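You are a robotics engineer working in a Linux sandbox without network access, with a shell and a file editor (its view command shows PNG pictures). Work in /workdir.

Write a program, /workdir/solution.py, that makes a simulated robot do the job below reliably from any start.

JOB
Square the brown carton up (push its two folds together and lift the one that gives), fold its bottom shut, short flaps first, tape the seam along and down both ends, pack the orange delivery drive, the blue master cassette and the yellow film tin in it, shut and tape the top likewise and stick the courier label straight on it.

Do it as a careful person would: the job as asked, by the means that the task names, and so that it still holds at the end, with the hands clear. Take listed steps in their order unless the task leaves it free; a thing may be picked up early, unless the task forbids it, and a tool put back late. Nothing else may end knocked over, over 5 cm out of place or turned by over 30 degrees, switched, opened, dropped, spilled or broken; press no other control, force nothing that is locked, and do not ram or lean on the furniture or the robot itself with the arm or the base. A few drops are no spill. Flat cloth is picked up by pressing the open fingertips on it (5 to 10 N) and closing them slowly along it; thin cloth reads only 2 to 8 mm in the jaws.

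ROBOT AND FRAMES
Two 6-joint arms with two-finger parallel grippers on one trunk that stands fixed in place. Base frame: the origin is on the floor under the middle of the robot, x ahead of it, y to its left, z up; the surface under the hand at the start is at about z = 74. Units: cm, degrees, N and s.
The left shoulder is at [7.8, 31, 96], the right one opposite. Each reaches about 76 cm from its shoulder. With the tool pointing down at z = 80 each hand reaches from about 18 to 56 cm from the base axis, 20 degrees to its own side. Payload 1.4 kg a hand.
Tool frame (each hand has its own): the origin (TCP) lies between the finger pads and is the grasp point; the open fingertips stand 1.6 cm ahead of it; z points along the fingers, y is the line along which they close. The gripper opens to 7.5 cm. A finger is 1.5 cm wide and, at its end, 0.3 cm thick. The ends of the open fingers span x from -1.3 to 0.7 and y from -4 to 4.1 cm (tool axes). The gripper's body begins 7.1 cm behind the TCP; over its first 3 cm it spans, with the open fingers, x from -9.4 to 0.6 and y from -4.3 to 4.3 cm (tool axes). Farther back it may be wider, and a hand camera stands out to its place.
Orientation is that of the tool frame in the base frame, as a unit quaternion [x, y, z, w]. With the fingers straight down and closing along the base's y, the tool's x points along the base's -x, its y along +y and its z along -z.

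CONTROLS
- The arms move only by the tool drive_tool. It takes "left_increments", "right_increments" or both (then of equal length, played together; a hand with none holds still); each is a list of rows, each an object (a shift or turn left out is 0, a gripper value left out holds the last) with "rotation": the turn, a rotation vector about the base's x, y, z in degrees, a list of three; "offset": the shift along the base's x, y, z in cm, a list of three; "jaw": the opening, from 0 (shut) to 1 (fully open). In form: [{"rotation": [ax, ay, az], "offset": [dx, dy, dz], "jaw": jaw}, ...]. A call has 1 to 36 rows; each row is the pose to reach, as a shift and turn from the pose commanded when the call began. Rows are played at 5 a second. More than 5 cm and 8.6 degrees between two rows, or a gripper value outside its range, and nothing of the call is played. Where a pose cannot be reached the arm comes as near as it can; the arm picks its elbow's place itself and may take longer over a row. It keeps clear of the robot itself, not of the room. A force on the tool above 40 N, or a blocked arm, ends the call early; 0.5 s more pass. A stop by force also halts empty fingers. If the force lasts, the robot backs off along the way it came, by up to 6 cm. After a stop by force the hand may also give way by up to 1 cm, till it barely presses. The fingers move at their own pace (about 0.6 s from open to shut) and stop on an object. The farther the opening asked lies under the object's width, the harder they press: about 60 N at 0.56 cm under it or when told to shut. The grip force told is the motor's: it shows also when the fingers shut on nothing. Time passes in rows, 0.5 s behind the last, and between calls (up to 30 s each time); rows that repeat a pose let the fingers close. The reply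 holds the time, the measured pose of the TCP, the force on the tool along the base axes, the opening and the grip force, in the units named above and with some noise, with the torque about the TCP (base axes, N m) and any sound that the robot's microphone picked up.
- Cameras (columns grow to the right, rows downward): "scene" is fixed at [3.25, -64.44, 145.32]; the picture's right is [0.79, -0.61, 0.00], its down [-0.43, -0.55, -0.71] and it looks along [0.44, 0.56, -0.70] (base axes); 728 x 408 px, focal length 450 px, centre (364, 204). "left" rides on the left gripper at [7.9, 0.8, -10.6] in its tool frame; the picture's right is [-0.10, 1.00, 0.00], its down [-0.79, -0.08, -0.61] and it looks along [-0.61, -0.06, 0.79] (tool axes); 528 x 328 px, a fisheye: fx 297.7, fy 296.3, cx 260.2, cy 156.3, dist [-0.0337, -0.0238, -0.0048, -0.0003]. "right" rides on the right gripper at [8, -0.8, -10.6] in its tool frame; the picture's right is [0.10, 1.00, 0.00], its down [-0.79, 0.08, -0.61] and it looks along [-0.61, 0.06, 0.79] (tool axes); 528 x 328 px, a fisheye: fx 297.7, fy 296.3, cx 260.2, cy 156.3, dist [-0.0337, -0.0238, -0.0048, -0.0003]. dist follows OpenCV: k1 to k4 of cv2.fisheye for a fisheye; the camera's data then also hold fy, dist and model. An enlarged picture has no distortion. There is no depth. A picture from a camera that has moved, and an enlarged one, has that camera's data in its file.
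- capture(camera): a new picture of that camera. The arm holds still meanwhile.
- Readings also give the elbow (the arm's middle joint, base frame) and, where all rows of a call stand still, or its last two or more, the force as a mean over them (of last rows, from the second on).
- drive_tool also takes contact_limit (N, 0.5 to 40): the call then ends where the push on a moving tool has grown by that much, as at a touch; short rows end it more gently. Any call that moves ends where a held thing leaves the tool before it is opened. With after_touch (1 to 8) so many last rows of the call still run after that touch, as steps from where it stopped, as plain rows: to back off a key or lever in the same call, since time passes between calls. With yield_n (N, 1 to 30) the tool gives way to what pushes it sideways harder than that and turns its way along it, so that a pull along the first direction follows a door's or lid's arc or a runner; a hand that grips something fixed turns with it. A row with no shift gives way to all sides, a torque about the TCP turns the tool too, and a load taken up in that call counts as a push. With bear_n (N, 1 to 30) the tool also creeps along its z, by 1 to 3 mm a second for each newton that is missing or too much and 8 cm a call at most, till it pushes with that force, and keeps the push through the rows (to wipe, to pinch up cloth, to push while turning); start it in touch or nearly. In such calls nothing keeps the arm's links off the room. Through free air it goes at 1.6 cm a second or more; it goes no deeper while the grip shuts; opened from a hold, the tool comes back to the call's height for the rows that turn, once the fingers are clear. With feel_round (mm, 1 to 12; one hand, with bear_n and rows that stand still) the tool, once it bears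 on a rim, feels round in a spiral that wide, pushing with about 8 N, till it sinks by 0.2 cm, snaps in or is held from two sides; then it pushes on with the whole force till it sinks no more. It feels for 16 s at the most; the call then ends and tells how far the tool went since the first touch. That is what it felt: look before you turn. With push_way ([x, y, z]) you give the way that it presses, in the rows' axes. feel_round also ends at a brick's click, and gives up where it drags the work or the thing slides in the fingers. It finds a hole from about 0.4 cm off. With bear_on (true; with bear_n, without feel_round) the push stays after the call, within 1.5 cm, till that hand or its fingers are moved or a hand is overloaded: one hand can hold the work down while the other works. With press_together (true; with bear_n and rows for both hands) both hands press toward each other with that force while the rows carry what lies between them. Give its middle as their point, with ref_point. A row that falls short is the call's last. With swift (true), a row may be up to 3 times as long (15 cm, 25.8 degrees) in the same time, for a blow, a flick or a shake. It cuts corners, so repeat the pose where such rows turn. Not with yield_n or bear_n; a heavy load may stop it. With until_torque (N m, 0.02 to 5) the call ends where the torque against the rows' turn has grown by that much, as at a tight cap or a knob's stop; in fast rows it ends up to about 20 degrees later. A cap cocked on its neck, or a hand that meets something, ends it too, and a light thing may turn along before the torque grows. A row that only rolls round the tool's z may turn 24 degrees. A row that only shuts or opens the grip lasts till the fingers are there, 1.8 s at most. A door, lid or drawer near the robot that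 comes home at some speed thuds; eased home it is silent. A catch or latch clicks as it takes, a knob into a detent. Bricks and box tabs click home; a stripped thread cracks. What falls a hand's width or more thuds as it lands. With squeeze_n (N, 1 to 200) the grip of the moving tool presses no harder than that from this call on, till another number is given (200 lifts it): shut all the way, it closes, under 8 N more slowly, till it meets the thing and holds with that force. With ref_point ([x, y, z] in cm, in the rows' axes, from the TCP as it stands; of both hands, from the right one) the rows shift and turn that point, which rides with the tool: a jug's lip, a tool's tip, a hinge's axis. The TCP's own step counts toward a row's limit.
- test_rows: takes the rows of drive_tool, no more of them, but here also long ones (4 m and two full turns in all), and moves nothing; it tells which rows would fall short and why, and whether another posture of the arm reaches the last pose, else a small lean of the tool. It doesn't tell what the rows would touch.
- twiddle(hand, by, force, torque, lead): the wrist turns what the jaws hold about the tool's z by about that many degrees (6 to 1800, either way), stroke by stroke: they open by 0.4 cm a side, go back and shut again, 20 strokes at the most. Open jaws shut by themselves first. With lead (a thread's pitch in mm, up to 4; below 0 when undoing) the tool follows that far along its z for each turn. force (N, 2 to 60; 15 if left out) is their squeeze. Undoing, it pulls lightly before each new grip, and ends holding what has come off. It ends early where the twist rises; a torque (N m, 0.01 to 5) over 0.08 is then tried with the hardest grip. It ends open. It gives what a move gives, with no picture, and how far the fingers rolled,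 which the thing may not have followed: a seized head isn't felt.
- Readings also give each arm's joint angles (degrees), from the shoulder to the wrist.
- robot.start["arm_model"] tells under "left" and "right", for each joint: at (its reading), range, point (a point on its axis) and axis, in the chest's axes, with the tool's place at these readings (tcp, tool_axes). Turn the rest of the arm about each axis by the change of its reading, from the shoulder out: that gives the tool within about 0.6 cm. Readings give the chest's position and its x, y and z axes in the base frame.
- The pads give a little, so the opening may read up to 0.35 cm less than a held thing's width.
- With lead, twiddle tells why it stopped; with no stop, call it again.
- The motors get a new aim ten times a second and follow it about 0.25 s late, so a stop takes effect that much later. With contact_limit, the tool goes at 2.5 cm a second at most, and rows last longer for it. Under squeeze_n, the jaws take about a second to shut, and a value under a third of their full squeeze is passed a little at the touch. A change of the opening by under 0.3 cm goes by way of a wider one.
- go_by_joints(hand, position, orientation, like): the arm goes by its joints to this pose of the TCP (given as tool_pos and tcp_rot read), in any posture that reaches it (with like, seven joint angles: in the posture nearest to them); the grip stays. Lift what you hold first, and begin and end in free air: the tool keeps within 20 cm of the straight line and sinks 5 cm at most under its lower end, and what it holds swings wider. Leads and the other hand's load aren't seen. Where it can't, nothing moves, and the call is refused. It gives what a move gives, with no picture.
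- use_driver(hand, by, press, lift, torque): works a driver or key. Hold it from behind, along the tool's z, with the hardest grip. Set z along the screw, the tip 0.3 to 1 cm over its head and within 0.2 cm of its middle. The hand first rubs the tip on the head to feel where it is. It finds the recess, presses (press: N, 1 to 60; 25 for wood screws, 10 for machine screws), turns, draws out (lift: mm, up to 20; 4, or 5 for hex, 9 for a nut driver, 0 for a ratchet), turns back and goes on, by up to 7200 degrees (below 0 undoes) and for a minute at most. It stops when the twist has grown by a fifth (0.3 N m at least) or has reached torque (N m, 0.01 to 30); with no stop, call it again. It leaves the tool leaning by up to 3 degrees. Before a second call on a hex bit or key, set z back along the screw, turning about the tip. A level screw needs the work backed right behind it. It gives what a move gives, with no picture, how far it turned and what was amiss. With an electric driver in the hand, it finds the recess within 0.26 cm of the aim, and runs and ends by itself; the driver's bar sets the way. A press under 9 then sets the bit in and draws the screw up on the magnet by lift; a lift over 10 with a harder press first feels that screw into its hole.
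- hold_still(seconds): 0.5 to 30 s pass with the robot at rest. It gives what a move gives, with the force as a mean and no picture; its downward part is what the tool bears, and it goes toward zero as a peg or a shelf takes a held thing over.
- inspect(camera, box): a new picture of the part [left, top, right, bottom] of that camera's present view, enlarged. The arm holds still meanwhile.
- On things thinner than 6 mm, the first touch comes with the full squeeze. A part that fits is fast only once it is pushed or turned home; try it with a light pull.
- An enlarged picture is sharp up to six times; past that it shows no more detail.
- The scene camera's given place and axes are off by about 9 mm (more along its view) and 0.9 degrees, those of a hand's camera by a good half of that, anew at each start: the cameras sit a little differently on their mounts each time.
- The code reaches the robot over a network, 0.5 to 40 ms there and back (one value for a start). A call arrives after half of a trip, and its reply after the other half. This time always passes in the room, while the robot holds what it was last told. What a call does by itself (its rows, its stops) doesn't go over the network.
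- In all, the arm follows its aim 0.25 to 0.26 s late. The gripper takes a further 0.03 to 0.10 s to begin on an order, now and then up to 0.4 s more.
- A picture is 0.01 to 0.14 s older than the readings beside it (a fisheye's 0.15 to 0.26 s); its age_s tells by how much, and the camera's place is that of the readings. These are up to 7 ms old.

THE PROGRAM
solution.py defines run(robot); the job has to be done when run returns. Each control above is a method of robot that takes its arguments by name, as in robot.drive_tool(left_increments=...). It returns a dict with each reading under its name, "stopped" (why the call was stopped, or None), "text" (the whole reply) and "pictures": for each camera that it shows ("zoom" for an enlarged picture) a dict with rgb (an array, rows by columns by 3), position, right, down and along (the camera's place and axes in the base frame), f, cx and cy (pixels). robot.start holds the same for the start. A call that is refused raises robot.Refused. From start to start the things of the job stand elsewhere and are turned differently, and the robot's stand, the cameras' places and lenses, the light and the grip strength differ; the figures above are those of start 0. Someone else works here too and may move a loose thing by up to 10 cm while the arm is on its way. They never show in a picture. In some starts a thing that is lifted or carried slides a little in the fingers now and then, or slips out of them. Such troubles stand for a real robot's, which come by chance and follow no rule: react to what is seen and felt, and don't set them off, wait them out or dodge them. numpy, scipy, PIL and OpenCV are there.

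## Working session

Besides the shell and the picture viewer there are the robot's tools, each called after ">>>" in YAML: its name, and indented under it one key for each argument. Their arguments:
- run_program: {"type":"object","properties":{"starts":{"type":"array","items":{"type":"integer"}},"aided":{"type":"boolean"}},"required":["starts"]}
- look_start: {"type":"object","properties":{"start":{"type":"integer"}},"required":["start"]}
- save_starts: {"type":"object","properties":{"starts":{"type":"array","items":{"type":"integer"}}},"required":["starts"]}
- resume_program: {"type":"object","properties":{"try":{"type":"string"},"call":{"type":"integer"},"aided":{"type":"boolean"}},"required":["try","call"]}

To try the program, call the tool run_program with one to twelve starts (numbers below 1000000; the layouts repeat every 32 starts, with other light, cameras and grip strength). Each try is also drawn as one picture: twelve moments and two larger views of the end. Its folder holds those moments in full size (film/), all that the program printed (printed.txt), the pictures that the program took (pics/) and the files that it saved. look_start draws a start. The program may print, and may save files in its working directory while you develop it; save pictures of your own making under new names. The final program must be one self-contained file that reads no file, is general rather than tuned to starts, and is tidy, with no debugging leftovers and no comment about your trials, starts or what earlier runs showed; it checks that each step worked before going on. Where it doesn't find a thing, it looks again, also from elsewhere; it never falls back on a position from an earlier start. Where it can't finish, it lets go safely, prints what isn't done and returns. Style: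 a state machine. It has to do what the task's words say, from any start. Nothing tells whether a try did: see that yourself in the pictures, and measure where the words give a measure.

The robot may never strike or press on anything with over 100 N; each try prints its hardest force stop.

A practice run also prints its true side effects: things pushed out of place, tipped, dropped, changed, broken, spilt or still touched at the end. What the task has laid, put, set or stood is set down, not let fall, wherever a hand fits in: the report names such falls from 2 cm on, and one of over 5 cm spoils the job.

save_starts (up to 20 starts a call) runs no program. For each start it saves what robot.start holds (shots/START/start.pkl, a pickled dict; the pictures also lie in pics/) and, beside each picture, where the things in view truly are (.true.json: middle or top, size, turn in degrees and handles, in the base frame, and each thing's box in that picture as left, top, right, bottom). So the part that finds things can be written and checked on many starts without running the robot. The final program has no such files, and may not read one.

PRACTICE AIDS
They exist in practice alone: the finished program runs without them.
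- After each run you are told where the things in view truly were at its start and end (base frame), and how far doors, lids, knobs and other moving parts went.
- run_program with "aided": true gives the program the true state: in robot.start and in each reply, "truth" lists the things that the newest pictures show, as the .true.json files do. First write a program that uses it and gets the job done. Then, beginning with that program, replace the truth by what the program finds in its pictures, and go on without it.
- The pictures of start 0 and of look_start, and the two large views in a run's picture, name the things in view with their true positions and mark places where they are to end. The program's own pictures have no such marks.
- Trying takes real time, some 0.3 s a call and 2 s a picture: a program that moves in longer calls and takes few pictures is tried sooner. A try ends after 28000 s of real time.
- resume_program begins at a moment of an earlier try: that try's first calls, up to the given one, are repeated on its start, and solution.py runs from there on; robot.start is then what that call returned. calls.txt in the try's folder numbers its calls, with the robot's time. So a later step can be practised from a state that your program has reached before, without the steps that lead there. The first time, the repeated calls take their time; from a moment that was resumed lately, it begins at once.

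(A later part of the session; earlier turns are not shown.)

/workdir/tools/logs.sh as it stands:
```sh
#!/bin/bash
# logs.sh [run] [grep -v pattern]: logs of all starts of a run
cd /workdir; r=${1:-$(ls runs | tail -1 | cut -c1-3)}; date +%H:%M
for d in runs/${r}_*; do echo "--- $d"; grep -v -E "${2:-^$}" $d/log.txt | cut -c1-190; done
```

>>> resume_program:
  try: "053_start5"
  call: 102
  aided: true

```text
start 5: the program ran to its end; ended at 337 s after 143 calls; force stops 0; side effects: none; picture: runs/054_start5/film.png
truly, at the start (base frame, cm): orange delivery drive middle [38.9, 9.4, 75.0], turned 58.0 degrees; brown carton inside top [47.9, -6.2, 80.8], turned -93.0 degrees; blue master cassette middle [40.5, 21.5, 74.8], turned -37.0 degrees; yellow film tin middle [53.3, 9.1, 75.0], turned 163.0 degrees; courier label middle [62.1, 20.7, 81.5], turned -57.0 degrees; brown carton front bottom flap middle [44.0, -6.0, 74.2], turned to 0.0 degrees (shut 90.0, open 0.0); brown carton left bottom flap middle [44.6, -2.5, 74.8], turned to 0.0 degrees (shut 90.0, open 0.0); brown carton back bottom flap middle [43.3, -19.0, 75.0], turned to 0.0 degrees (shut 90.0, open 0.0); brown carton right bottom flap middle [43.5, -22.5, 74.4], turned to -0.0 degrees (shut 90.0, open 0.0); brown carton left wall middle [52.3, -2.9, 74.8], turned to 2.0 degrees (shut 90.0, open 0.0); brown carton back wall middle [51.4, -19.4, 75.0], turned to 178.0 degrees (shut 90.0, open 0.0); brown carton left top flap middle [60.1, -3.3, 74.8], turned to 0.0 degrees (shut 90.0, open 0.0); brown carton front top flap middle [60.3, -6.9, 74.2], turned to 0.0 degrees (shut 90.0, open 0.0); brown carton back top flap middle [59.6, -19.8, 75.0], turned to 0.0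 degrees (shut 90.0, open 0.0); brown carton right top flap middle [59.0, -23.3, 74.4], turned to -0.0 degrees (shut 90.0, open 0.0); red tape gun middle [48.1, -37.0, 76.9], turned 1.0 degrees
truly, at the end (base frame, cm): brown carton middle [41.1, -0.3, 74.2], turned -87.0 degrees; orange delivery drive middle [38.6, 34.1, 75.0], turned 63.0 degrees; brown carton inside top [36.9, -0.5, 80.8], turned -87.0 degrees; blue master cassette middle [41.0, 46.4, 74.8], turned 0.0 degrees; yellow film tin middle [49.1, 34.5, 75.0], turned 138.0 degrees; courier label middle [62.1, 20.7, 81.5], turned -57.0 degrees; brown carton back wall middle [41.7, -12.8, 78.2], turned to 163.8 degrees (shut 90.0, open 0.0); brown carton back bottom flap middle [33.5, -13.2, 78.2], turned to 0.3 degrees (shut 90.0, open 0.0); brown carton left wall middle [40.9, 3.5, 76.4], turned to 16.2 degrees (shut 90.0, open 0.0); brown carton back top flap middle [49.8, -12.4, 78.2], turned to 0.3 degrees (shut 90.0, open 0.0); brown carton front bottom flap middle [33.0, -0.7, 74.2], turned to 0.3 degrees (shut 90.0, open 0.0); brown carton right wall middle [41.8, -16.6, 76.0], turned to 16.2 degrees (shut 90.0, open 0.0); brown carton front top flap middle [49.2, 0.0, 74.2], turned to 0.3 degrees (shut 90.0, open 0.0); brown carton left bottom flap middle [33.2, 3.1, 76.4], turned to -0.1 degrees (shut 90.0, open 0.0); brown carton left top flap middle [48.7, 3.8, 76.4], turned to -0.0 degrees (shut 90.0, open 0.0); brown carton right bottom flap middle [34.1, -17.0, 76.0], turned to 0.0 degrees (shut 90.0, open 0.0)
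truly, parts that move: brown carton front bottom flap turns from 90 (shut) to 0 (open) degrees: 0 at the start, 0 to 0.5 on the way, 0.3 at the end; brown carton left bottom flap turns from 90 (shut) to 0 (open) degrees: 0 at the start, -0.1 to 0.1 on the way, -0.1 at the end; brown carton back bottom flap turns from 90 (shut) to 0 (open) degrees: 0 at the start, 0 to 0.3 on the way, 0.3 at the end; brown carton right bottom flap turns from 90 (shut) to 0 (open) degrees: -0 at the start, -0 to -0 on the way, 0 at the end; brown carton left wall turns from 90 (shut) to 0 (open) degrees: 2 at the start, 2 to 111.1 on the way, 16.2 at the end; brown carton back wall turns from 90 (shut) to 0 (open) degrees: 178 at the start, 68.9 to 178 on the way, 163.8 at the end; brown carton left top flap turns from 90 (shut) to 0 (open) degrees: 0 at the start, -0.1 to 3.6 on the way, -0 at the end; brown carton front top flap turns from 90 (shut) to 0 (open) degrees: 0 at the start, -0.1 to 0.6 on the way, 0.3 at the end
```

```bash
cd /workdir && tools/logs.sh
```

```text
07:21
--- runs/054_start5
(30, 50, 20) span 32.0 F11/10 a28 th2 e-0.2 F23/21 a28 th2 e-0.1 F29/27 a28 th2 e0.0
(30, 50, 0) span 32.0 F11/11 a28 th2 e-0.0 F23/22 a28 th2 e0.0 F26/5 a-0 th111 e5.6
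(30, 50, -15) span 31.9 F11/2 a0 th81 e6.0
(30, 50, 40) span 31.8 F11/1 a15 th56 e3.1
(30, 15, 20) span 31.8 F11/3 a16 th66 e2.3
(8, 30, 20) span 31.9 F11/4 a-0 th54 e0.1
(50, 50, 20) span 31.8 F11/1 a33 th68 e2.9
```

```bash
cd /workdir && ls && wc src/* && cat src/f_job.py
```

```text
exp
old
pics
runs
shots
solution.py
src
start0
tmp
tools
  269  1436 12138 src/a_core.py
  140   809  6159 src/b_things.py
  161  1058  9090 src/c_pilot.py
  207  1398 12223 src/d_camera.py
  216  1567 13670 src/e_eyes.py
  649  3873 34195 src/f_job.py
  168  1301 10027 src/z_dev.py
 1810 11442 97502 total
# ---------------------------------------------------------------- the job

def within(frame, *steps):
    """Steps that are given in a frame, in the base frame."""
    return [{hand: frame @ pose for hand, pose in step.items()} for step in steps]


def mirrored(at, pitch, tilt, force=NOTHING):
    """A step with the left fingertips at `at`, and the right hand as the left one's mirror image."""
    return {hand: finger(hand, vec(1, side, 1) * at, pitch, tilt, vec(1, side, 1) * force) for hand, side in SIDE.items()}


def rolling(x, z, lean, force=NOTHING):
    """The step, in the lid's frame, that has the gun's roller at x and z on the seam and its handle leaning back."""
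    c, s, _ = spoke(lean)
    axes = np.array([(s, 0, -c), (c, 0, s), (0, -1, 0)]).T @ Gun.TAPING_HOLD.R
    return {"right": placing(Gun.TAPING_HOLD.inv() @ Gun.ROLLER, (x, 0, z), axes, force)}


class Job:
    """The state machine. Each state does one step, checks it, and returns the state to go on with."""

    def __init__(self, robot):
        self.arms = Arms(robot)
        self.carton, self.gun, self.feeder = Carton(), Gun(), Feeder()
        self.items = [Item("delivery drive", "orange", (9.1, 5.5, 2.0), (6.4, 3.7), 3.6),
                      Item("film tin", "yellow", (5.5, 5.5, 2.1), (3.9, 2.8), -5.6),
                      Item("master cassette", "blue", (7.5, 5.2, 1.7), (6.0, 3.6), 0.5, layer=2.1)]
        self.pilot = Pilot(self.arms, [self.carton, self.gun, self.feeder, *self.items])
        self.eyes = Eyes(self.arms, self.pilot)
        self.unpacked = list(self.items)
        self.gun_home = self.flat_place = self.tape_place = self.pack_place = None
        self.trim, self.label_tilt = NOTHING, 0

    def run(self):
        again = {self.square_up: self.lay_out, self.stand_up: self.lay_out, self.take_gun: self.long_flaps,
                 self.tape: self.long_flaps}
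        state, troubles = self.survey, collections.Counter()
        while state:
            try:
                state = state()
            except (Trouble, self.arms.robot.Refused) as trouble:
                print(f"{state.__name__}: {trouble}")
                troubles[state] += 1
                if not self.recover() or troubles[state] > 3:
                    print(f"Not done: {state.__name__} and the steps after it.")
                    return
                state = again.get(state, state)

    def recover(self):
        """Put down what the hands hold, take them away and look at the carton; tells whether that went well."""
        arms, pilot = self.arms, self.pilot
        for _ in range(3):
            try:
                for hand in HANDS:
                    pose, empty = arms.pose(hand), not len(pilot.cargo[hand])
                    arms.move({hand: pose}, jaws={hand: min(arms.width(hand) + 1.5, OPENING)} if empty else {})
                    if pose.p[2] < TABLE + 25:
                        arms.move({hand: pose.shifted(4 * Z - 2 * pose.R[:, 2])}, speed=8)
                if self.gun not in pilot.things:
                    self.lay_gun_down()
                pilot.park()
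                if self.gun_home:
                    self.eyes.locate(self.carton)
                return True
            except (Trouble, arms.robot.Refused) as trouble:
                print(f"recover: {trouble}")
        return False

    def come_to(self, thing, hand, plan, opening):
        """Go to the first of the steps that plan() gives and look again from there; returns the steps planned anew."""
        for _ in range(4):
            self.pilot.go(plan()[0], {hand: opening})
            before = thing.frame.p
            if not self.eyes.measure(thing, self.eyes.look([hand])):
                self.eyes.locate(thing, [hand])
            if np.linalg.norm(thing.frame.p - before) < 1.5:
                steps = plan()
                self.pilot.go(steps[0], {hand: opening})
                return steps
        raise Trouble(f"the {thing.name} does not stay in its place")

    # ---- looking round and making room

    def survey(self):
        self.eyes.survey(self.carton, [self.gun, self.feeder, *self.items])
        self.eyes.locate(self.gun, ["right"])
        for thing in (self.feeder, *self.items):
            self.eyes.locate(thing, ["left"])
        self.gun_home = self.gun.frame
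        return self.plan

    def plan(self):
        """Pick the places where the carton is squared up, taped and packed."""
        front, pilot = self.eyes.front, self.pilot
        fixed = Solids(self.feeder.parts() + self.gun.parts())
        swept = Solids(self.feeder.parts() + self.gun.parts() + self.gun.parts([*self.gun.values[:2], 60]))

        def spots(x, y, outline, solids):
            grid = [vec(x + dx, y + dy, TABLE) for dx in (0, 2, -2, -4) for dy in range(-10, 15, 2)]
            return sorted(grid, key=lambda p: 2 * abs(p[0] - x) + abs(p[1] - y) - 9 * min(0, solids.distance(p + outline).min()))[:9]

        def taping(spot, yaw):
            keys = [rolling(11.6, 0, 5, -4 * X), rolling(14, -4.6, 5), rolling(-11.6, -5.5, 56, 4 * X), rolling(-16, -4, 33)]
            return [step for height in (16.4, 10.1) for step in within(level(*spot[:2], yaw, height), *keys)]

        def packing(spot, yaw):
            return [step for item in self.items for step in self.lowering(item, level(*spot[:2], yaw))]

        def squaring(spot):
            return sum(self.popping(Pose(spot + 11.6 * Y)) + self.clasping(Pose(spot)), [])

        choice, _ = pilot.choose(taping, spot=spots(np.clip(front + 10, 42, 48), -3, drum(0, 0, 14.5, [3]), swept), yaw=(-33, -38, -43))
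        self.tape_place = level(*choice["spot"][:2], choice["yaw"])
        choice, _ = pilot.choose(packing, spot=spots(np.clip(front + 9, 38, 47), max(3, front - 26), drum(0, 0, 13, [3]), swept), yaw=(60, 50, 70))
        self.pack_place = level(*choice["spot"][:2], choice["yaw"])
        x, y = self.tape_place.p[:2]
        outline = slab(range(-12, 15, 2), range(-26, 13, 2), [3])
        self.flat_place = Pose(pilot.choose(squaring, fixed, spot=spots(x, y + 2, outline, fixed))[0]["spot"])
        return self.clear

    def clear(self):
        """Slide the things to pack out of the carton's way, to where the left hand reaches them well."""
        needed = [self.flat_place @ slab((-12, 12), (-24, 11), (0, 9)), self.flat_place @ slab((-2, 10), (10, 23), (0, 9)),
                  self.tape_place @ drum(0, 0, 14.5, (0, 9)), self.pack_place @ drum(0, 0, 13, (0, 9))]
        for item in sorted(self.items, key=lambda item: self.pilot.reach("left", item.frame.p)):
            self.make_handy(item, needed)
        return self.lay_out

    def make_handy(self, item, needed):
        neighbours = Solids(self.feeder.parts() + [other.parts()[0] for other in self.unpacked if other is not item])
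        needed = Solids(needed)

        def faults(points, spare):
            points = points + Z
            return np.maximum([item.radius + spare - needed.distance(points),
                               item.radius + spare + 1 - neighbours.distance(points),
                               item.radius + spare - 2 - self.eyes.bare_table(points),
                               self.pilot.reach("left", points) - 46 + spare,
                               29 + spare - points[..., 0]], 0).sum(0)

        for _ in range(6):
            if faults(item.frame.p, 0.0) == 0:
                return
            begin = item.frame.p
            grid = slab(range(22, 75), range(-20, 48), [TABLE])
            goal = grid[np.argmin(30 * faults(grid, 1.5) + np.linalg.norm(grid - begin, axis=1) - 1.05 * grid[:, 1])]
            if np.linalg.norm(goal - begin) < 2.0:
                return
            self.drag(item, self.slide_way(item, goal, grid[::2]))
            self.eyes.locate(item, ["left"])
        raise Trouble(f"the {item.name} could not be slid within reach")

    def slide_way(self, item, goal, turns):
        """A way over the table with one turn, clear of the feeder and, as far as can be, of the other things."""
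        begin, shares = item.frame.p, np.linspace(0, 1, 12)[:, None, None]
        hard, soft = Solids(self.feeder.parts()), self.pilot.solids(item)
        costs = 0
        for end in (begin, goal):
            points = end + shares * (turns - end) + 0.5 * Z
            short = [weight * np.maximum(item.radius + 1 - room, 0) ** 2 for weight, room in
                     ((3, hard.distance(points)), (1, soft.distance(points)), (1, self.eyes.bare_table(points) + 2),
                      (1, points[..., 0] - 30 + item.radius))]
            costs = costs + np.linalg.norm(turns - end, axis=1) * (1 + np.sum(short, 0).mean(0))
        return [begin, turns[np.argmin(costs)], goal]

    def drag(self, item, way):
        """Draw a thing over the table with a fingertip on its middle, or, from far off, between the fingers."""
        arms, pilot = self.arms, self.pilot
        points = np.vstack([np.linspace(a, b, 8)[:-1] for a, b in zip(way, way[1:])] + way[-1:])
        hand = "right" if pilot.reach("left", way[0]) > max(pilot.reach("right", way[0]), 62) else "left"
        pinch = pilot.reach(hand, way[0]) > 63
        if pinch or hand == "right":
            points = points[:np.argmax(pilot.reach("left", points) < 58) + 1]

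        def pressing(pitch, roll, yaw):
            def at(point, force=NOTHING):
                lean = np.interp(pilot.reach(hand, point), (25, 45, 56, 62), (8, 22, 25, 35)) + pitch
                return {hand: finger(hand, point + (item.height + 0.3) * Z, lean, 0, force, pilot.outward(hand, point) + yaw, roll)}
            pulls = [at(b, -4 * Z + 1.5 * unit(b - a + 1e-6)) for a, b in zip(points, points[1:])]
            return [at(points[0] + 3 * Z), at(points[0]), at(points[0], -4 * Z), *pulls, at(points[-1]), at(points[-1] + 4 * Z)]

        def pinching(pitch, share):
            outward = pilot.outward(hand, points[0])
            yaw = outward + share * wrap(item.values[2] - outward, 180) * (not item.round)
            grip = 1.6 * Z + (3.8 - item.length / 2) * spoke(yaw)
            return [{hand: finger(hand, point + grip, pitch, yaw=yaw)}
                    for point in (points[0] + 4 * Z, points[0] + Z, *points, points[-1] + 5 * Z)]

        steps = (pilot.steps(pinching, pilot.solids(item), pitch=(42, 46, 50, 53), share=(1.0, 0.7)) if pinch else
                 pilot.steps(pressing, pilot.solids(item), pitch=(0, -8, 5), roll=(0, -25, 25), yaw=(0, 20, -20)))
        pilot.park(OTHER[hand])
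        self.come_to(item, hand, lambda: steps, OPENING * pinch)
        if np.linalg.norm(item.frame.p - points[0]) > 0.9:
            return
        arms.move(*steps[1:3], speed=5)
        if pinch:
            arms.move(jaws={hand: 0})
        arms.move(*steps[3:-1], speed=5 if pinch else 9)
        if pinch:
            arms.move(jaws={hand: OPENING})
        arms.move(steps[-1])
        item.values[:2] = points[-1, :2]

    def lay_out(self):
        """Slide the flat carton to where both its folds are free."""
        carton = self.carton
        others, outline = self.pilot.solids(carton), slab(np.linspace(-11.5, 11.5, 9), np.linspace(-23, 10, 12), [1])
        for _ in range(4):
            self.eyes.locate(carton)
            begin = carton.frame @ Pose(R=turn(Z, -90))
            if (begin.gap(self.flat_place) < (1.8, 7)).all():
                return self.square_up

            def on(frame, height, force=NOTHING):
                return within(frame @ Pose(-6.5 * Y), mirrored(vec(0, 11, height), 25, 10, force))[0]

            def frames(aside):
                return [begin.shifted(aside).toward(self.flat_place, share) for share in np.linspace(0, 1, 6)]

            def room(aside):
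                return min(2.0, *(others.distance(frame @ outline).min() for frame in frames(aside))) - 0.05 * np.abs(aside).sum()

            way = [on(frame, 1.0, -5 * Z) for frame in [begin] + frames(max(slab((0, -3), (1, 4, 7), [0]), key=room))]
            for before, step in zip(way, way[1:]):
                for hand, pose in step.items():
                    pose.force += 2.0 * unit(pose @ TIP - before[hand] @ TIP)
            self.pilot.go(on(begin, 4), dict.fromkeys(HANDS, 0))
            self.arms.move(on(begin, 1.0), *way, on(self.flat_place, 1.0), on(self.flat_place, 5), speed=8)
            carton.values[:3] = *self.flat_place.p[:2], heading(self.flat_place.R[:, 1])
        raise Trouble("the flat carton did not slide to its place")

    # ---- squaring the carton up

    @staticmethod
    def popping(anchor, span=33.6):
        """Steps that push the flat carton against the left fingertips, lift its right fold, push it open and let go."""
        def step(angle, length, push, tilt, under=0):
            along = turn(X, -angle) @ -Y
            return {"left": finger("left", 0.1 * Z, 10, tilt, vec(0, -min(0.7 * push, 4), -3)),
                    "right": finger("right", length * along + 0.1 * Z, 10, 18 + under - 0.75 * angle,
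                                    -push * along - 2 * Z * (angle == 0))}

        def beside(height):
            return {"left": finger("left", height * Z, 10, 30), "right": finger("right", (0, -36.4, height), 10, 18)}

        away = {"left": finger("left", (0, 3.5, 5), 10, 50), "right": finger("right", (0, -27, 17), 10, 0)}
        phases = ([beside(4), beside(0.1), step(0, 36.4, 0, 30)], [step(0, span, 1, 30), step(0, span, 8, 30)],
                  [step(5, span, 8, 33)], [step(angle, span, 7, 30 + 0.65 * angle) for angle in (15, 25, 33)],
                  [step(34, 28, 4, 54, 10), step(37, 20.5, 4, 54, 15)], [step(35, 27, 0, 54, 10), away])
        return [within(anchor, *phase) for phase in phases]

    def square_up(self):
        carton, arms = self.carton, self.arms
        anchor = carton.frame @ Pose(11.6 * X, turn(Z, -90))
        lower, close, *_ = self.popping(anchor)
        self.pilot.go(lower[0], dict.fromkeys(HANDS, 0))
        arms.move(*lower[1:], speed=6)
        arms.move(*close, speed=3)
        span = np.linalg.norm(arms.tip("left") - arms.tip("right"))
        if abs(span - 33.4) > 1.5:
            raise Trouble("the flat carton is not between the fingertips")
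        _, _, prise, lift, push, leave = self.popping(Pose((*arms.tip("left")[:2], TABLE), anchor.R), span)
        arms.move(*prise, speed=3)
        arms.move(*lift, speed=6)
        arms.move(*push, speed=5)
        arms.move(*leave, speed=8)
        carton.values[3] = 48
        self.eyes.locate(carton)
        if carton.values[3] < 25:
            raise Trouble("the carton stayed flat")
        return self.stand_up

    @staticmethod
    def clasping(frame, corner=48.0):
< truncated lines 296-376 >
... < tolerance).all():
                return
            least = wrap(heading(place.R[:, 0]) - heading(begin.R[:, 0]))

            def plan(hand, side, back, lean, pitch, angle):
                hold = Pose((0, side * 6.67, carton.lid + 4.4), turn(Z, back) @ turn(Y, -lean) @ DOWN)
                way = [Pose(begin.toward(place, share).p, turn(Z, share * angle) @ begin.R) @ hold for share in np.linspace(0, 1, 7)]
                first, last = (Pose(pose.p + 5 * Z, turn(spoke(self.pilot.outward(hand, pose.p) - 90), pitch) @ pose.R)
                               for pose in (way[0], way[-1]))
                return [{hand: pose} for pose in (first, *way, last)]

            steps = self.pilot.steps(plan, self.pilot.solids(carton), hand=("right", "left"), side=(1, -1), back=(0, 180),
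                                     lean=(0, 15, -15, 30, -30), pitch=(10, 25), angle=(least, least - math.copysign(180, least)))
            (hand,) = steps[0]
            self.pilot.park(OTHER[hand])
            self.pilot.go(steps[0], {hand: 4.5})
            arms.move(steps[1], speed=6)
            arms.move(jaws={hand: 0})
            arms.move(*steps[2:-1], spin=30, speed=10)
            arms.move(jaws={hand: 3.5})
            arms.move(steps[-1], speed=8)
            carton.values[:3] = *place.p[:2], heading(place.R[:, 0])
            self.eyes.locate(carton)
        raise Trouble("the carton did not slide to its place")

    def long_flaps(self):
        """Fold both long flaps down and leave the left hand's open fingers across the seam."""
        carton, arms = self.carton, self.arms
        self.swing(self.tape_place)
        lid = self.facing(0, carton.lid)

        def plan(hand, pitch, tilt, x):
            def on(angle, gap=0.0):
                c, s, _ = spoke(angle)
                normal = vec(0, c, s)
                at = vec(x, 6.67 - 5.4 * s, 5.4 * c - 0.18) + (0.4 + gap) * normal
                return {hand: mirrored(at, pitch, tilt - angle * 20 / 90, -min(0.3 * angle, 7.5) * normal)[hand]}
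            return within(lid, on(0, 2.5), *(on(angle) for angle in (0, 10, 25, 40, 55, 70, 80, 90)))

        steps = self.pilot.pair(plan, self.pilot.solids(carton), pitch=(15, 25, 35, 45, 55), tilt=(48,), x=(0, -2, -4))
        self.pilot.go(steps[0], dict.fromkeys(HANDS, 0))
        arms.move(*steps[1:], speed=4)
        if any((lid.inv() @ arms.tip(hand))[2] > 1.8 for hand in HANDS):
            raise Trouble("the long flaps did not go down")
        carton.upper = (90, 90)

        def spread(y, z, press=0.0):
            return {"left": finger("left", (-5, y, z), 25, 0, -press * Z)}

        keep = finger("right", lid.inv() @ arms.tip("right"), 10, 52, -8.5 * Z)
        arms.move(*within(lid, {"left": finger("left", (-2, 4.3, 7.5), 35, 20), "right": keep}))
        arms.move(*within(lid, spread(1.8, 6.5)), jaws={"left": 3.6})
        arms.move(*within(lid, spread(1.5, 4), spread(0.4, 2.5, 5), spread(0, 0.5, 8), spread(0, 0.5, 22)), speed=4)
        arms.move(*within(lid, {"right": finger("right", (0, -10, 6), 10, 52)}))
        return self.take_gun

    # ---- taping

    def slide_gun(self, goal):
        """Slide the gun round over the table by its handle."""
        gun, arms = self.gun, self.arms
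        self.grasp_gun(Gun.SLIDING_HOLD)
        way = [gun.frame.toward(goal, share) @ Gun.SLIDING_HOLD for share in np.linspace(0, 1, 6)]
        arms.move(*({"right": Pose(pose.p, pose.R, 3 * Z, Gun.SLIDING_HOLD.inv() @ Gun.MIDDLE)} for pose in way), {"right": way[-1]})
        arms.move(jaws={"right": 5})
        arms.move({"right": way[-1].shifted(7 * Z)})
        gun.values[:] = *goal.p[:2], heading(goal.R[:, 0])
        self.eyes.locate(gun, ["right"])

    def grasp_gun(self, hold):
        steps = self.come_to(self.gun, "right", lambda: within(self.gun.frame, {"right": hold.shifted(9 * Z)}, {"right": hold}), 6)
        self.arms.move(steps[1], speed=8)
        self.arms.move(jaws={"right": 0})
        if not 1.7 < self.arms.width("right") < 2.7:
            raise Trouble("the tape gun's handle is not in the fingers")

    def take_gun(self):
        """Take the gun with the camera on the roller's side, turning it on the table first if the wrist needs that."""
        gun, arms, pilot = self.gun, self.arms, self.pilot
        self.eyes.locate(gun, ["right"])

        def plan(yaw, nearer):
            hold = level(gun.values[0] - nearer, gun.values[1], yaw) @ Gun.TAPING_HOLD
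            return [{"right": hold}, {"right": hold.shifted(7 * Z)}]

        if pilot.choose(plan, yaw=[gun.values[2]], nearer=[0])[1] < 0:
            choice, _ = pilot.choose(plan, yaw=range(30, 75, 10), nearer=(0, 2, 4, 6, 8))
            self.slide_gun(level(gun.values[0] - choice["nearer"], gun.values[1], choice["yaw"]))
        self.grasp_gun(Gun.TAPING_HOLD)
        hold, to_tool = arms.aim["right"], Gun.TAPING_HOLD.inv()
        arms.load["right"] = (Gun.WEIGHT, to_tool @ Gun.MIDDLE)
        pilot.things.remove(gun)
        pilot.cargo["right"] = np.column_stack([to_tool @ [(0, 0, 2.9), Gun.ROLLER, (-17.5, -2.5, 2.9)], (6.0, 3.0, 2.0)])
        arms.move({"right": hold.shifted(Z)}, {"right": hold.shifted(9 * Z)}, speed=8)
        return self.tape

    def roll(self, lid, x, z, lean, push=NOTHING, slack=0.7):
        """Take the roller to a place on the seam, trimming the force on the axes that it is free to move along."""
        arms, free = self.arms, push == 0
        limit = vec(3.0, 1.0 if push.any() else 2.0, 3.0)
        for _ in range(4):
            (step,) = within(lid, rolling(x, z, lean, push + self.trim * free))
            arms.move(step, speed=5, spin=25)
            point = step["right"].point
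            miss = ((x, 0, z) - lid.inv() @ (arms.pose("right") @ point)) * free
            give = arms.model["right"].give(arms.joints("right"), point) @ lid.R
            compliance = np.radians(give.T @ (give * ArmModel.STIFFNESS[:, None]))
            self.trim = np.clip((self.trim + np.linalg.solve(compliance, miss)) * free, -limit, limit)
            if np.abs(miss[::2] if push.any() else miss).max() < slack:
                break
        if np.abs(miss[::2]).max() > slack + 1.5:
            raise Trouble("the tape gun is held up")

    def tape(self):
        """Roll tape up the far end, along the seam and down the near end, and tip the gun to cut it."""
        carton, arms, pilot = self.carton, self.arms, self.pilot
        lid, end = self.facing(0, carton.lid), 11.6
        self.trim = NOTHING
        pilot.go(within(lid, rolling(end + 2.9, -4.6, 5))[0])
        self.roll(lid, end + 1.9, -4.6, 5, slack=0.35)
        for z, push in ((-4.6, 1), (-4.6, 3.5), (-3.2, 3.5), (-1.8, 3.5), (-0.4, 3.5), (0.2, 1.2)):
            self.roll(lid, end, z, 5, -push * X)
        self.roll(lid, end - 1.0, 1.9, 7)
        self.roll(lid, 9.3, 1.9, 7, slack=0.5)
        self.roll(lid, 9.3, 1.4, 8, -3 * Z)
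        for x in (9, 7, 5):
            self.roll(lid, x, 1.4, 10, -7 * Z)

        def aside(yaw, pitch):
            return within(lid, {"left": finger("left", (0, 17, 7), pitch, 0, yaw=yaw)})

        arms.move(*within(lid, *({"left": finger("left", at, 25)} for at in ((-5, 0, 0.5), (-5.5, 2, 6)))), speed=8)
        arms.move(*pilot.steps(aside, pilot.solids(), yaw=(-30, -15, 0), pitch=(35, 45)))
        for x, lean in ((3, 14), (1, 18), (-1, 23), (-3, 28), (-5, 34), (-7, 42), (-9, 50)):
            self.roll(lid, x, 1.6, lean, -6.5 * Z)
        ahead = [rolling(-9, 1.3, 48), rolling(-end, -1, 56), rolling(-end, -5, 30)]

        def steady(x, yaw, pitch, roll):
            return within(lid, *({"left": finger("left", (x, y, z), pitch, 0, -press * Z, yaw, roll), **step}
                                 for step in [{}] + ahead for y, z, press in ((4, 5, 0), (2, 0.4, 0), (2, 0.4, 18))))

        steadying = pilot.steps(steady, x=(1, 3, -1, 5), yaw=(-40, -25, -10, -55), pitch=(35, 45), roll=(0, 30, 60))[:3]
        arms.move(*steadying, speed=10, jaws={"left": 0})
        self.roll(lid, -10, 1.8, 54, -Z, 1.5)
        self.roll(lid, -end - 1.4, 1.3, 56, slack=1.0)
        for z in (-1.0, -2.5):
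            self.trim = NOTHING
            self.roll(lid, -end - 1.6, -1.0, 56, slack=0.5 if z > -2 else 3.0)
            self.roll(lid, -end - 1.4, z, 56, slack=0.5)
            for push in (2, 4):
                self.roll(lid, -end - 0.5, z, 56, push * X, 2.0)
        for z in (-3.5, -4.5, -5.5):
            self.roll(lid, -end - 0.5, z, 56, 4 * X, 2.0)
        for lean in (48, 42, 37, 32):
            self.roll(lid, -end - 0.5, -5.4, lean, 3 * X, 3.0)
            if "snap" in arms.heard[-1]:
                break
        arms.move(*within(lid, rolling(-end - 4.5, -4, 35)), speed=6)
        arms.move(*steadying[::-1], speed=10)
        return self.lay_gun_down

    def lay_gun_down(self):
        gun, arms, pilot = self.gun, self.arms, self.pilot
        hold = gun.frame @ Gun.TAPING_HOLD
        pilot.park("left")
        pilot.go({"right": hold.shifted(7 * Z)})
        arms.move({"right": hold}, speed=6)
        arms.load["right"], pilot.cargo["right"] = (0.0, NOTHING), np.empty((0, 4))
        arms.move({"right": hold})
        arms.move(jaws={"right": 5})
        pilot.things.append(gun)
        arms.move({"right": hold.shifted(7 * Z)})
        self.eyes.locate(self.carton)
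        return self.take_label if self.carton.floored else self.turn_over

    # ---- turning over and packing

    def turn_over(self):
        """Lift the carton by the long flaps that it stands on, so that it swings round, and set it on its bottom."""
        carton, arms = self.carton, self.arms
        begin, others = self.facing(0), self.pilot.solids(carton)
        swept = slab(range(0, 19, 2), (-8, 0, 8), [5])
        frame = max((level(*begin.p[:2], yaw) for yaw in (0, -10, -20, -30)), key=lambda f: min(others.distance(f @ swept).min(), 0))

        def plan(hand, pitch, tilt):
            def at(x, z, push=4.0, gap=0.0):
                return {hand: mirrored(vec(x, 7.1 + gap, z), pitch, tilt, -push * Y)[hand]}

            return (within(begin, at(-2, 3.8, 0, 3), at(-2, 3.8, 0), at(-2, 3.8)) +
                    within(frame, at(-2, 3.8), at(-1, 7), at(0, 10.5), at(-2, 13), at(-2, 16), at(0, 19), at(2, 19), at(2, 12.7),
                           at(2, 12.7, 0), at(2, 13, 0, 3.5)))

        steps = self.pilot.pair(plan, others, pitch=(15, 25, 35, 45, 55), tilt=(60, 55, 50))
        self.pilot.go(steps[0], dict.fromkeys(HANDS, 0))
        arms.move(*steps[1:], speed=5)
        carton.floored, carton.upper = True, (0, 0)
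        self.eyes.locate(carton)
        return self.pack

    def lowering(self, item, frame):
        """Steps that take an item into the carton, the hand leaning to keep its camera over the flaps."""
        back = 180 if item.place > 0 else 0
        x = math.copysign(max(abs(item.place), 2.5), item.place)
        return within(frame, *({"left": finger("left", (x, 0, z), -12 if item.layer else -17, yaw=back)}
                               for z in (19.5, 6 + item.layer, 1.1 + item.layer)))

    def pack(self):
        """Put the next item into the carton."""
        carton, arms, pilot, item = self.carton, self.arms, self.pilot, self.unpacked[0]
        self.swing(self.pack_place, (3.0, 10.0))
        pilot.park("right")
        self.eyes.locate(item, ["left"])
        self.make_handy(item, [carton.frame @ slab((-10.5, 10.5), (-7, 7), (0, 9))])
        frame = self.facing(heading(self.pack_place.R[:, 0]))
        over, low, down = self.lowering(item, frame)
        offset = max(2.5 - abs(item.place), 0)

        def plan(yaw, lean):
            return within(item.frame @ Pose(R=turn(Z, yaw)), *({"left": finger("left", (-offset, 0, z), -lean)} for z in (5, 0.45)))

        above, grasp = self.come_to(item, "left", lambda: pilot.steps(
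            plan, pilot.solids(item), None, OPENING, yaw=range(0, 360, 45 if item.round else 180),
            lean=np.arange(12 if item.layer else 17, -4, -2.5)), OPENING)
        arms.move(grasp, speed=6)
        arms.move(jaws={"left": 0}, squeeze_n=30)
        arms.move(above, speed=8)
        if abs(arms.width("left") - item.width) > 0.7:
            raise Trouble(f"the {item.name} is not in the fingers")
        pilot.things.remove(item)
        pilot.cargo["left"] = np.array([(x - offset, 0, 1.0, 2.5) for x in (3 - item.length / 2, item.length / 2 - 3)])
        pilot.go(over)
        arms.move(low, speed=10)
        arms.move(down, speed=4)
        arms.move(jaws={"left": item.width + 1.0}, squeeze_n=200)
        pilot.cargo["left"] = np.empty((0, 4))
        arms.move(low, over, speed=10)
        self.unpacked.remove(item)
        self.eyes.locate(carton)
        return self.pack if self.unpacked else self.short_flaps

    # ---- label, and tidying up

    def take_label(self):
        arms, pilot = self.arms, self.pilot
        self.eyes.locate(self.feeder, ["left"])

        def plan(pitch, tilt):
            return within(self.feeder.frame, *({"left": finger("left", (x, 0, z), pitch, tilt, roll=-90)}
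                                               for x, z in ((-8, 8), (-3.8, 7.5), (-6.8, 9), (-11, 14))))

        choice, _ = pilot.choose(plan, pilot.solids(self.feeder), None, 3.4, pitch=(65, 60, 55), tilt=(10, 20, 30, 40, 0))
        before, edge, *away = plan(**choice)
        self.label_tilt = choice["tilt"]
        pilot.go(before, {"left": 3.4})
        arms.move(edge, speed=5)
        arms.move(jaws={"left": 0})
        arms.move(*away, speed=4)
        pilot.cargo["left"] = np.array([(0, 0, z, 4.0) for z in (4, 8)])
        return self.stick_label

    def stick_label(self):
        arms, pilot = self.arms, self.pilot
        lid = self.facing(0, self.carton.lid)

        def left(x, z, pitch=64):
            return {"left": lid @ finger("left", (x, 0, z), pitch, self.label_tilt, roll=-90)}

        def right(x, z, press=0.0):
            return {"right": lid @ finger("right", (x, 0, z), 35, 0, -press * Z, yaw=65)}

        pilot.go(left(-2, 8))
        arms.move(left(-2, 4.5), left(-3.1, 1.6), speed=3)
        pilot.cargo["left"] = np.zeros((1, 4))
        pilot.go(right(4, 4), {"right": 0})
        pilot.cargo["left"] = np.empty((0, 4))
        arms.move(right(4, 0.3), right(4, 0.3, 8), speed=5)
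        arms.move(left(-3.1, 1.8), jaws={"left": 1.1}, dwell=3)
        arms.move(left(-5.4, 2.2), left(-8, 2.5), left(-10, 5), speed=4)
        pilot.park("left")
        arms.move(right(4, 0.3), right(4, 3), right(-3, 3), right(-3, 0.3), right(-3, 0.3, 8), right(-3, 0.3), right(-3, 5), speed=8)
        self.eyes.locate(self.carton)
        return self.tidy

    def tidy(self):
        """Slide the gun back to where it lay and take the hands away."""
        self.eyes.locate(self.gun, ["right"])
        if (self.gun.frame.gap(self.gun_home) > (2.5, 12)).any():
            self.slide_gun(self.gun_home)
        self.pilot.park()
        return None


def run(robot):
    Job(robot).run()
```

```bash
cd /workdir && cat exp/p1.py && cat exp/a2.py && cat tools/build.py
```

```text
exec(open('/workdir/exp/a2.py').read())
def theta(s): return true_box(s.T,s.fresh)[1]
def flatten(job,s):
    A=job.arms; c=job.carton; c.values=true_values(s.T,s.fresh,c); F=c.frame@Pose(R=turn(Z,-90)); th=c.values[3]
    def st(t,gap=0,f=0):
        co,si,_=spoke(t); return within(F,{'left':finger('left',(0,10-13*co-3,.9+13*si+gap),15,10,vec(0,-si,-co)*f)})[0]
    job.pilot.park('right'); job.pilot.go(st(th,4),{'left':0}); A.move(st(th),*(st(t,0,3) for t in np.linspace(th,2,6)),st(2,0,6),st(2,5),speed=8)
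def trial(job,s,al,lt,rel,up=0):
    A=job.arms; c=job.carton; c.values=true_values(s.T,s.fresh,c)
    if abs(c.values[1]+5)>4 or abs(c.values[2]-90)>10: job.lay_out(); c.values=true_values(s.T,s.fresh,c)
    an=c.frame@Pose(11.6*X,turn(Z,-90)); lower,close,*_=job.popping(an)
    job.pilot.go(lower[0],dict.fromkeys(HANDS,0)); A.move(*lower[1:],speed=6); A.move(*close,speed=3)
    span=np.linalg.norm(A.tip('left')-A.tip('right')); an=Pose((*A.tip('left')[:2],TABLE),an.R)
    def st(a,F):
        d=turn(X,-a)@-Y; k=a/al
        return within(an,{'left':finger('left',.1*Z,10,30+k*(lt-30),vec(0,.6*F*d[1],-3-.3*F)),'right':finger('right',span*d+.1*Z,10,18+k*(rel-al-18),-F*d)})[0]
    A.move(st(5,8),speed=3); A.move(*(st(a,8) for a in np.linspace(5,al,4)),speed=6); o=[]
    for F in (11,14,17,20,23,26,29):
        A.move(st(al,F),speed=4); B,th=true_box(s.T,s.fresh)
        if F in(11,23,29) or th>3: o.append('F%d/%.0f a%.0f th%.0f e%.1f'%(F,np.linalg.norm(A.push('right')),-math.degrees(math.asin(B.R[2,0])),th,(B.inv()@A.tip('right'))[1]))
        if th>3 or B.p[2]<75: break
    log((al,lt,rel),'span %.1f'%span,*o)
    A.move({h:A.pose(h).shifted(vec(0,4*SIDE[h],1)) for h in HANDS},speed=8); A.move({h:A.pose(h).shifted(6*Z) for h in HANDS})
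    if theta(s)>3: flatten(job,s)
def main(s):
    job=Job(s); restore(job,s.saved)
    for a in eval(OPT['c']): trial(job,s,*a)
# whole job with real vision; logs errors against the truth (if aided)
import functools, builtins
def instrument(job,s):
    E=job.eyes; aided=bool(s.T); inner=E.measure; fit=E.fit; F=[]
    def f(*a): r=fit(*a); F.append(r); return r
    def measure(t,views,*a):
        F.clear(); ok=inner(t,views,*a); sh,v=max(F,key=lambda r:r[0]); e=0*v
        if aided:
            try: e=v-true_values(s.T,s.fresh,t); e[2]=wrap(e[2],180)*(t.name!='film tin')
            except Exception: pass
        if not ok or sh<.5 or (abs(e)>vec(.7,.7,3,4)[:len(e)]).any(): log('  #%d see %s %s %.2f err %s'%(s.n,t.name.split()[-1],'' if ok else 'NO',sh,f1(e)))
        return ok
    E.measure,E.fit=measure,f
    globals()['print']=lambda *a,**k: builtins.print(*a,**k) if 'file' in k else (log('!! #%d'%s.n,*a),aided and status(job,'  '))
    def wrapstate(name):
        g=getattr(job,name)
        @functools.wraps(g)
        def state():
            t0=time.process_time(); nxt=g()
            if aided: status(job,'== %s'%name)
            else: log('#%d t%.0f == %s'%(s.n,job.arms.reading['t'],name))
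            snapshot(job,nxt and nxt.__name__); s.save()
            if name=='plan': log('  front %.0f flat'%E.front,f1(job.flat_place.p[:2],0),'tape',f1(job.tape_place.p[:2],0),'%.0f'%heading(job.tape_place.R[:,0]),'pack',f1(job.pack_place.p[:2],0),'%.0f'%heading(job.pack_place.R[:,0]))
            if name=='pack' and aided:
                B,_=true_box(s.T,s.fresh); log('  ',[f1(B.inv()@s.T[TRUE_NAME[t.name]]['centre'])+' t%.0f'%s.T[TRUE_NAME[t.name]]['tilt'] for t in job.items if t not in job.unpacked])
            if name in OPT.get('v','').split(','): snap(s,job.carton.bounds()[0],18)
            return None if name==OPT.get('u') else nxt
        setattr(job,name,state)
    for n in STATES: 
        if hasattr(job,n): wrapstate(n)
    if 'r' in OPT:
        left=[int(OPT['r'])]; rec=job.recover
        def recover(*a):
            left[0]-=1
            if left[0]<0: snap(s,job.carton.bounds()[0],25); return False
            return rec(*a)
        job.recover=recover
STATES='survey plan clear lay_out square_up stand_up short_flaps long_flaps take_gun tape lay_gun_down turn_over pack take_label stick_label tidy'.split()
def main(s):
    job=Job(s); instrument(job,s); trace_moves(job,OPT.get('t','').split(','))
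    if s.saved: name=restore(job,s.saved); job.survey=getattr(job,OPT.get('s') or name)
    job.run(); log('cpu %.0f'%time.process_time())
import sys,glob
# build.py exp/file.py [run call]
src=''.join(open(f).read()+'\n\n' for f in sorted(glob.glob('/workdir/src/*.py')))
OPT={a[1:].split('=')[0]:a.split('=')[1] for a in sys.argv if a[0]=='-'}; sys.argv=[a for a in sys.argv if a[0]!='-']
res=(int(sys.argv[2].split(':')[0]),int(sys.argv[3]),(sys.argv[2]+':*').split(':')[1]) if len(sys.argv)>3 else None
src+='\nREPLICA=False\nRESUME=%r\nOPT=%r\n'%(res,OPT)+open(sys.argv[1]).read()+'''

def run(robot):
    s = Spy(robot, RESUME)
    try: main(s)
    except Exception:
        import traceback, sys; log('!', repr(sys.exc_info()[1]), ['%s:%d' % (f.name, f.lineno) for f in traceback.extract_tb(sys.exc_info()[2])[2:]])
    finally: s.save()
'''
open('/workdir/solution.py','w').write(src); compile(src,'solution.py','exec')
```

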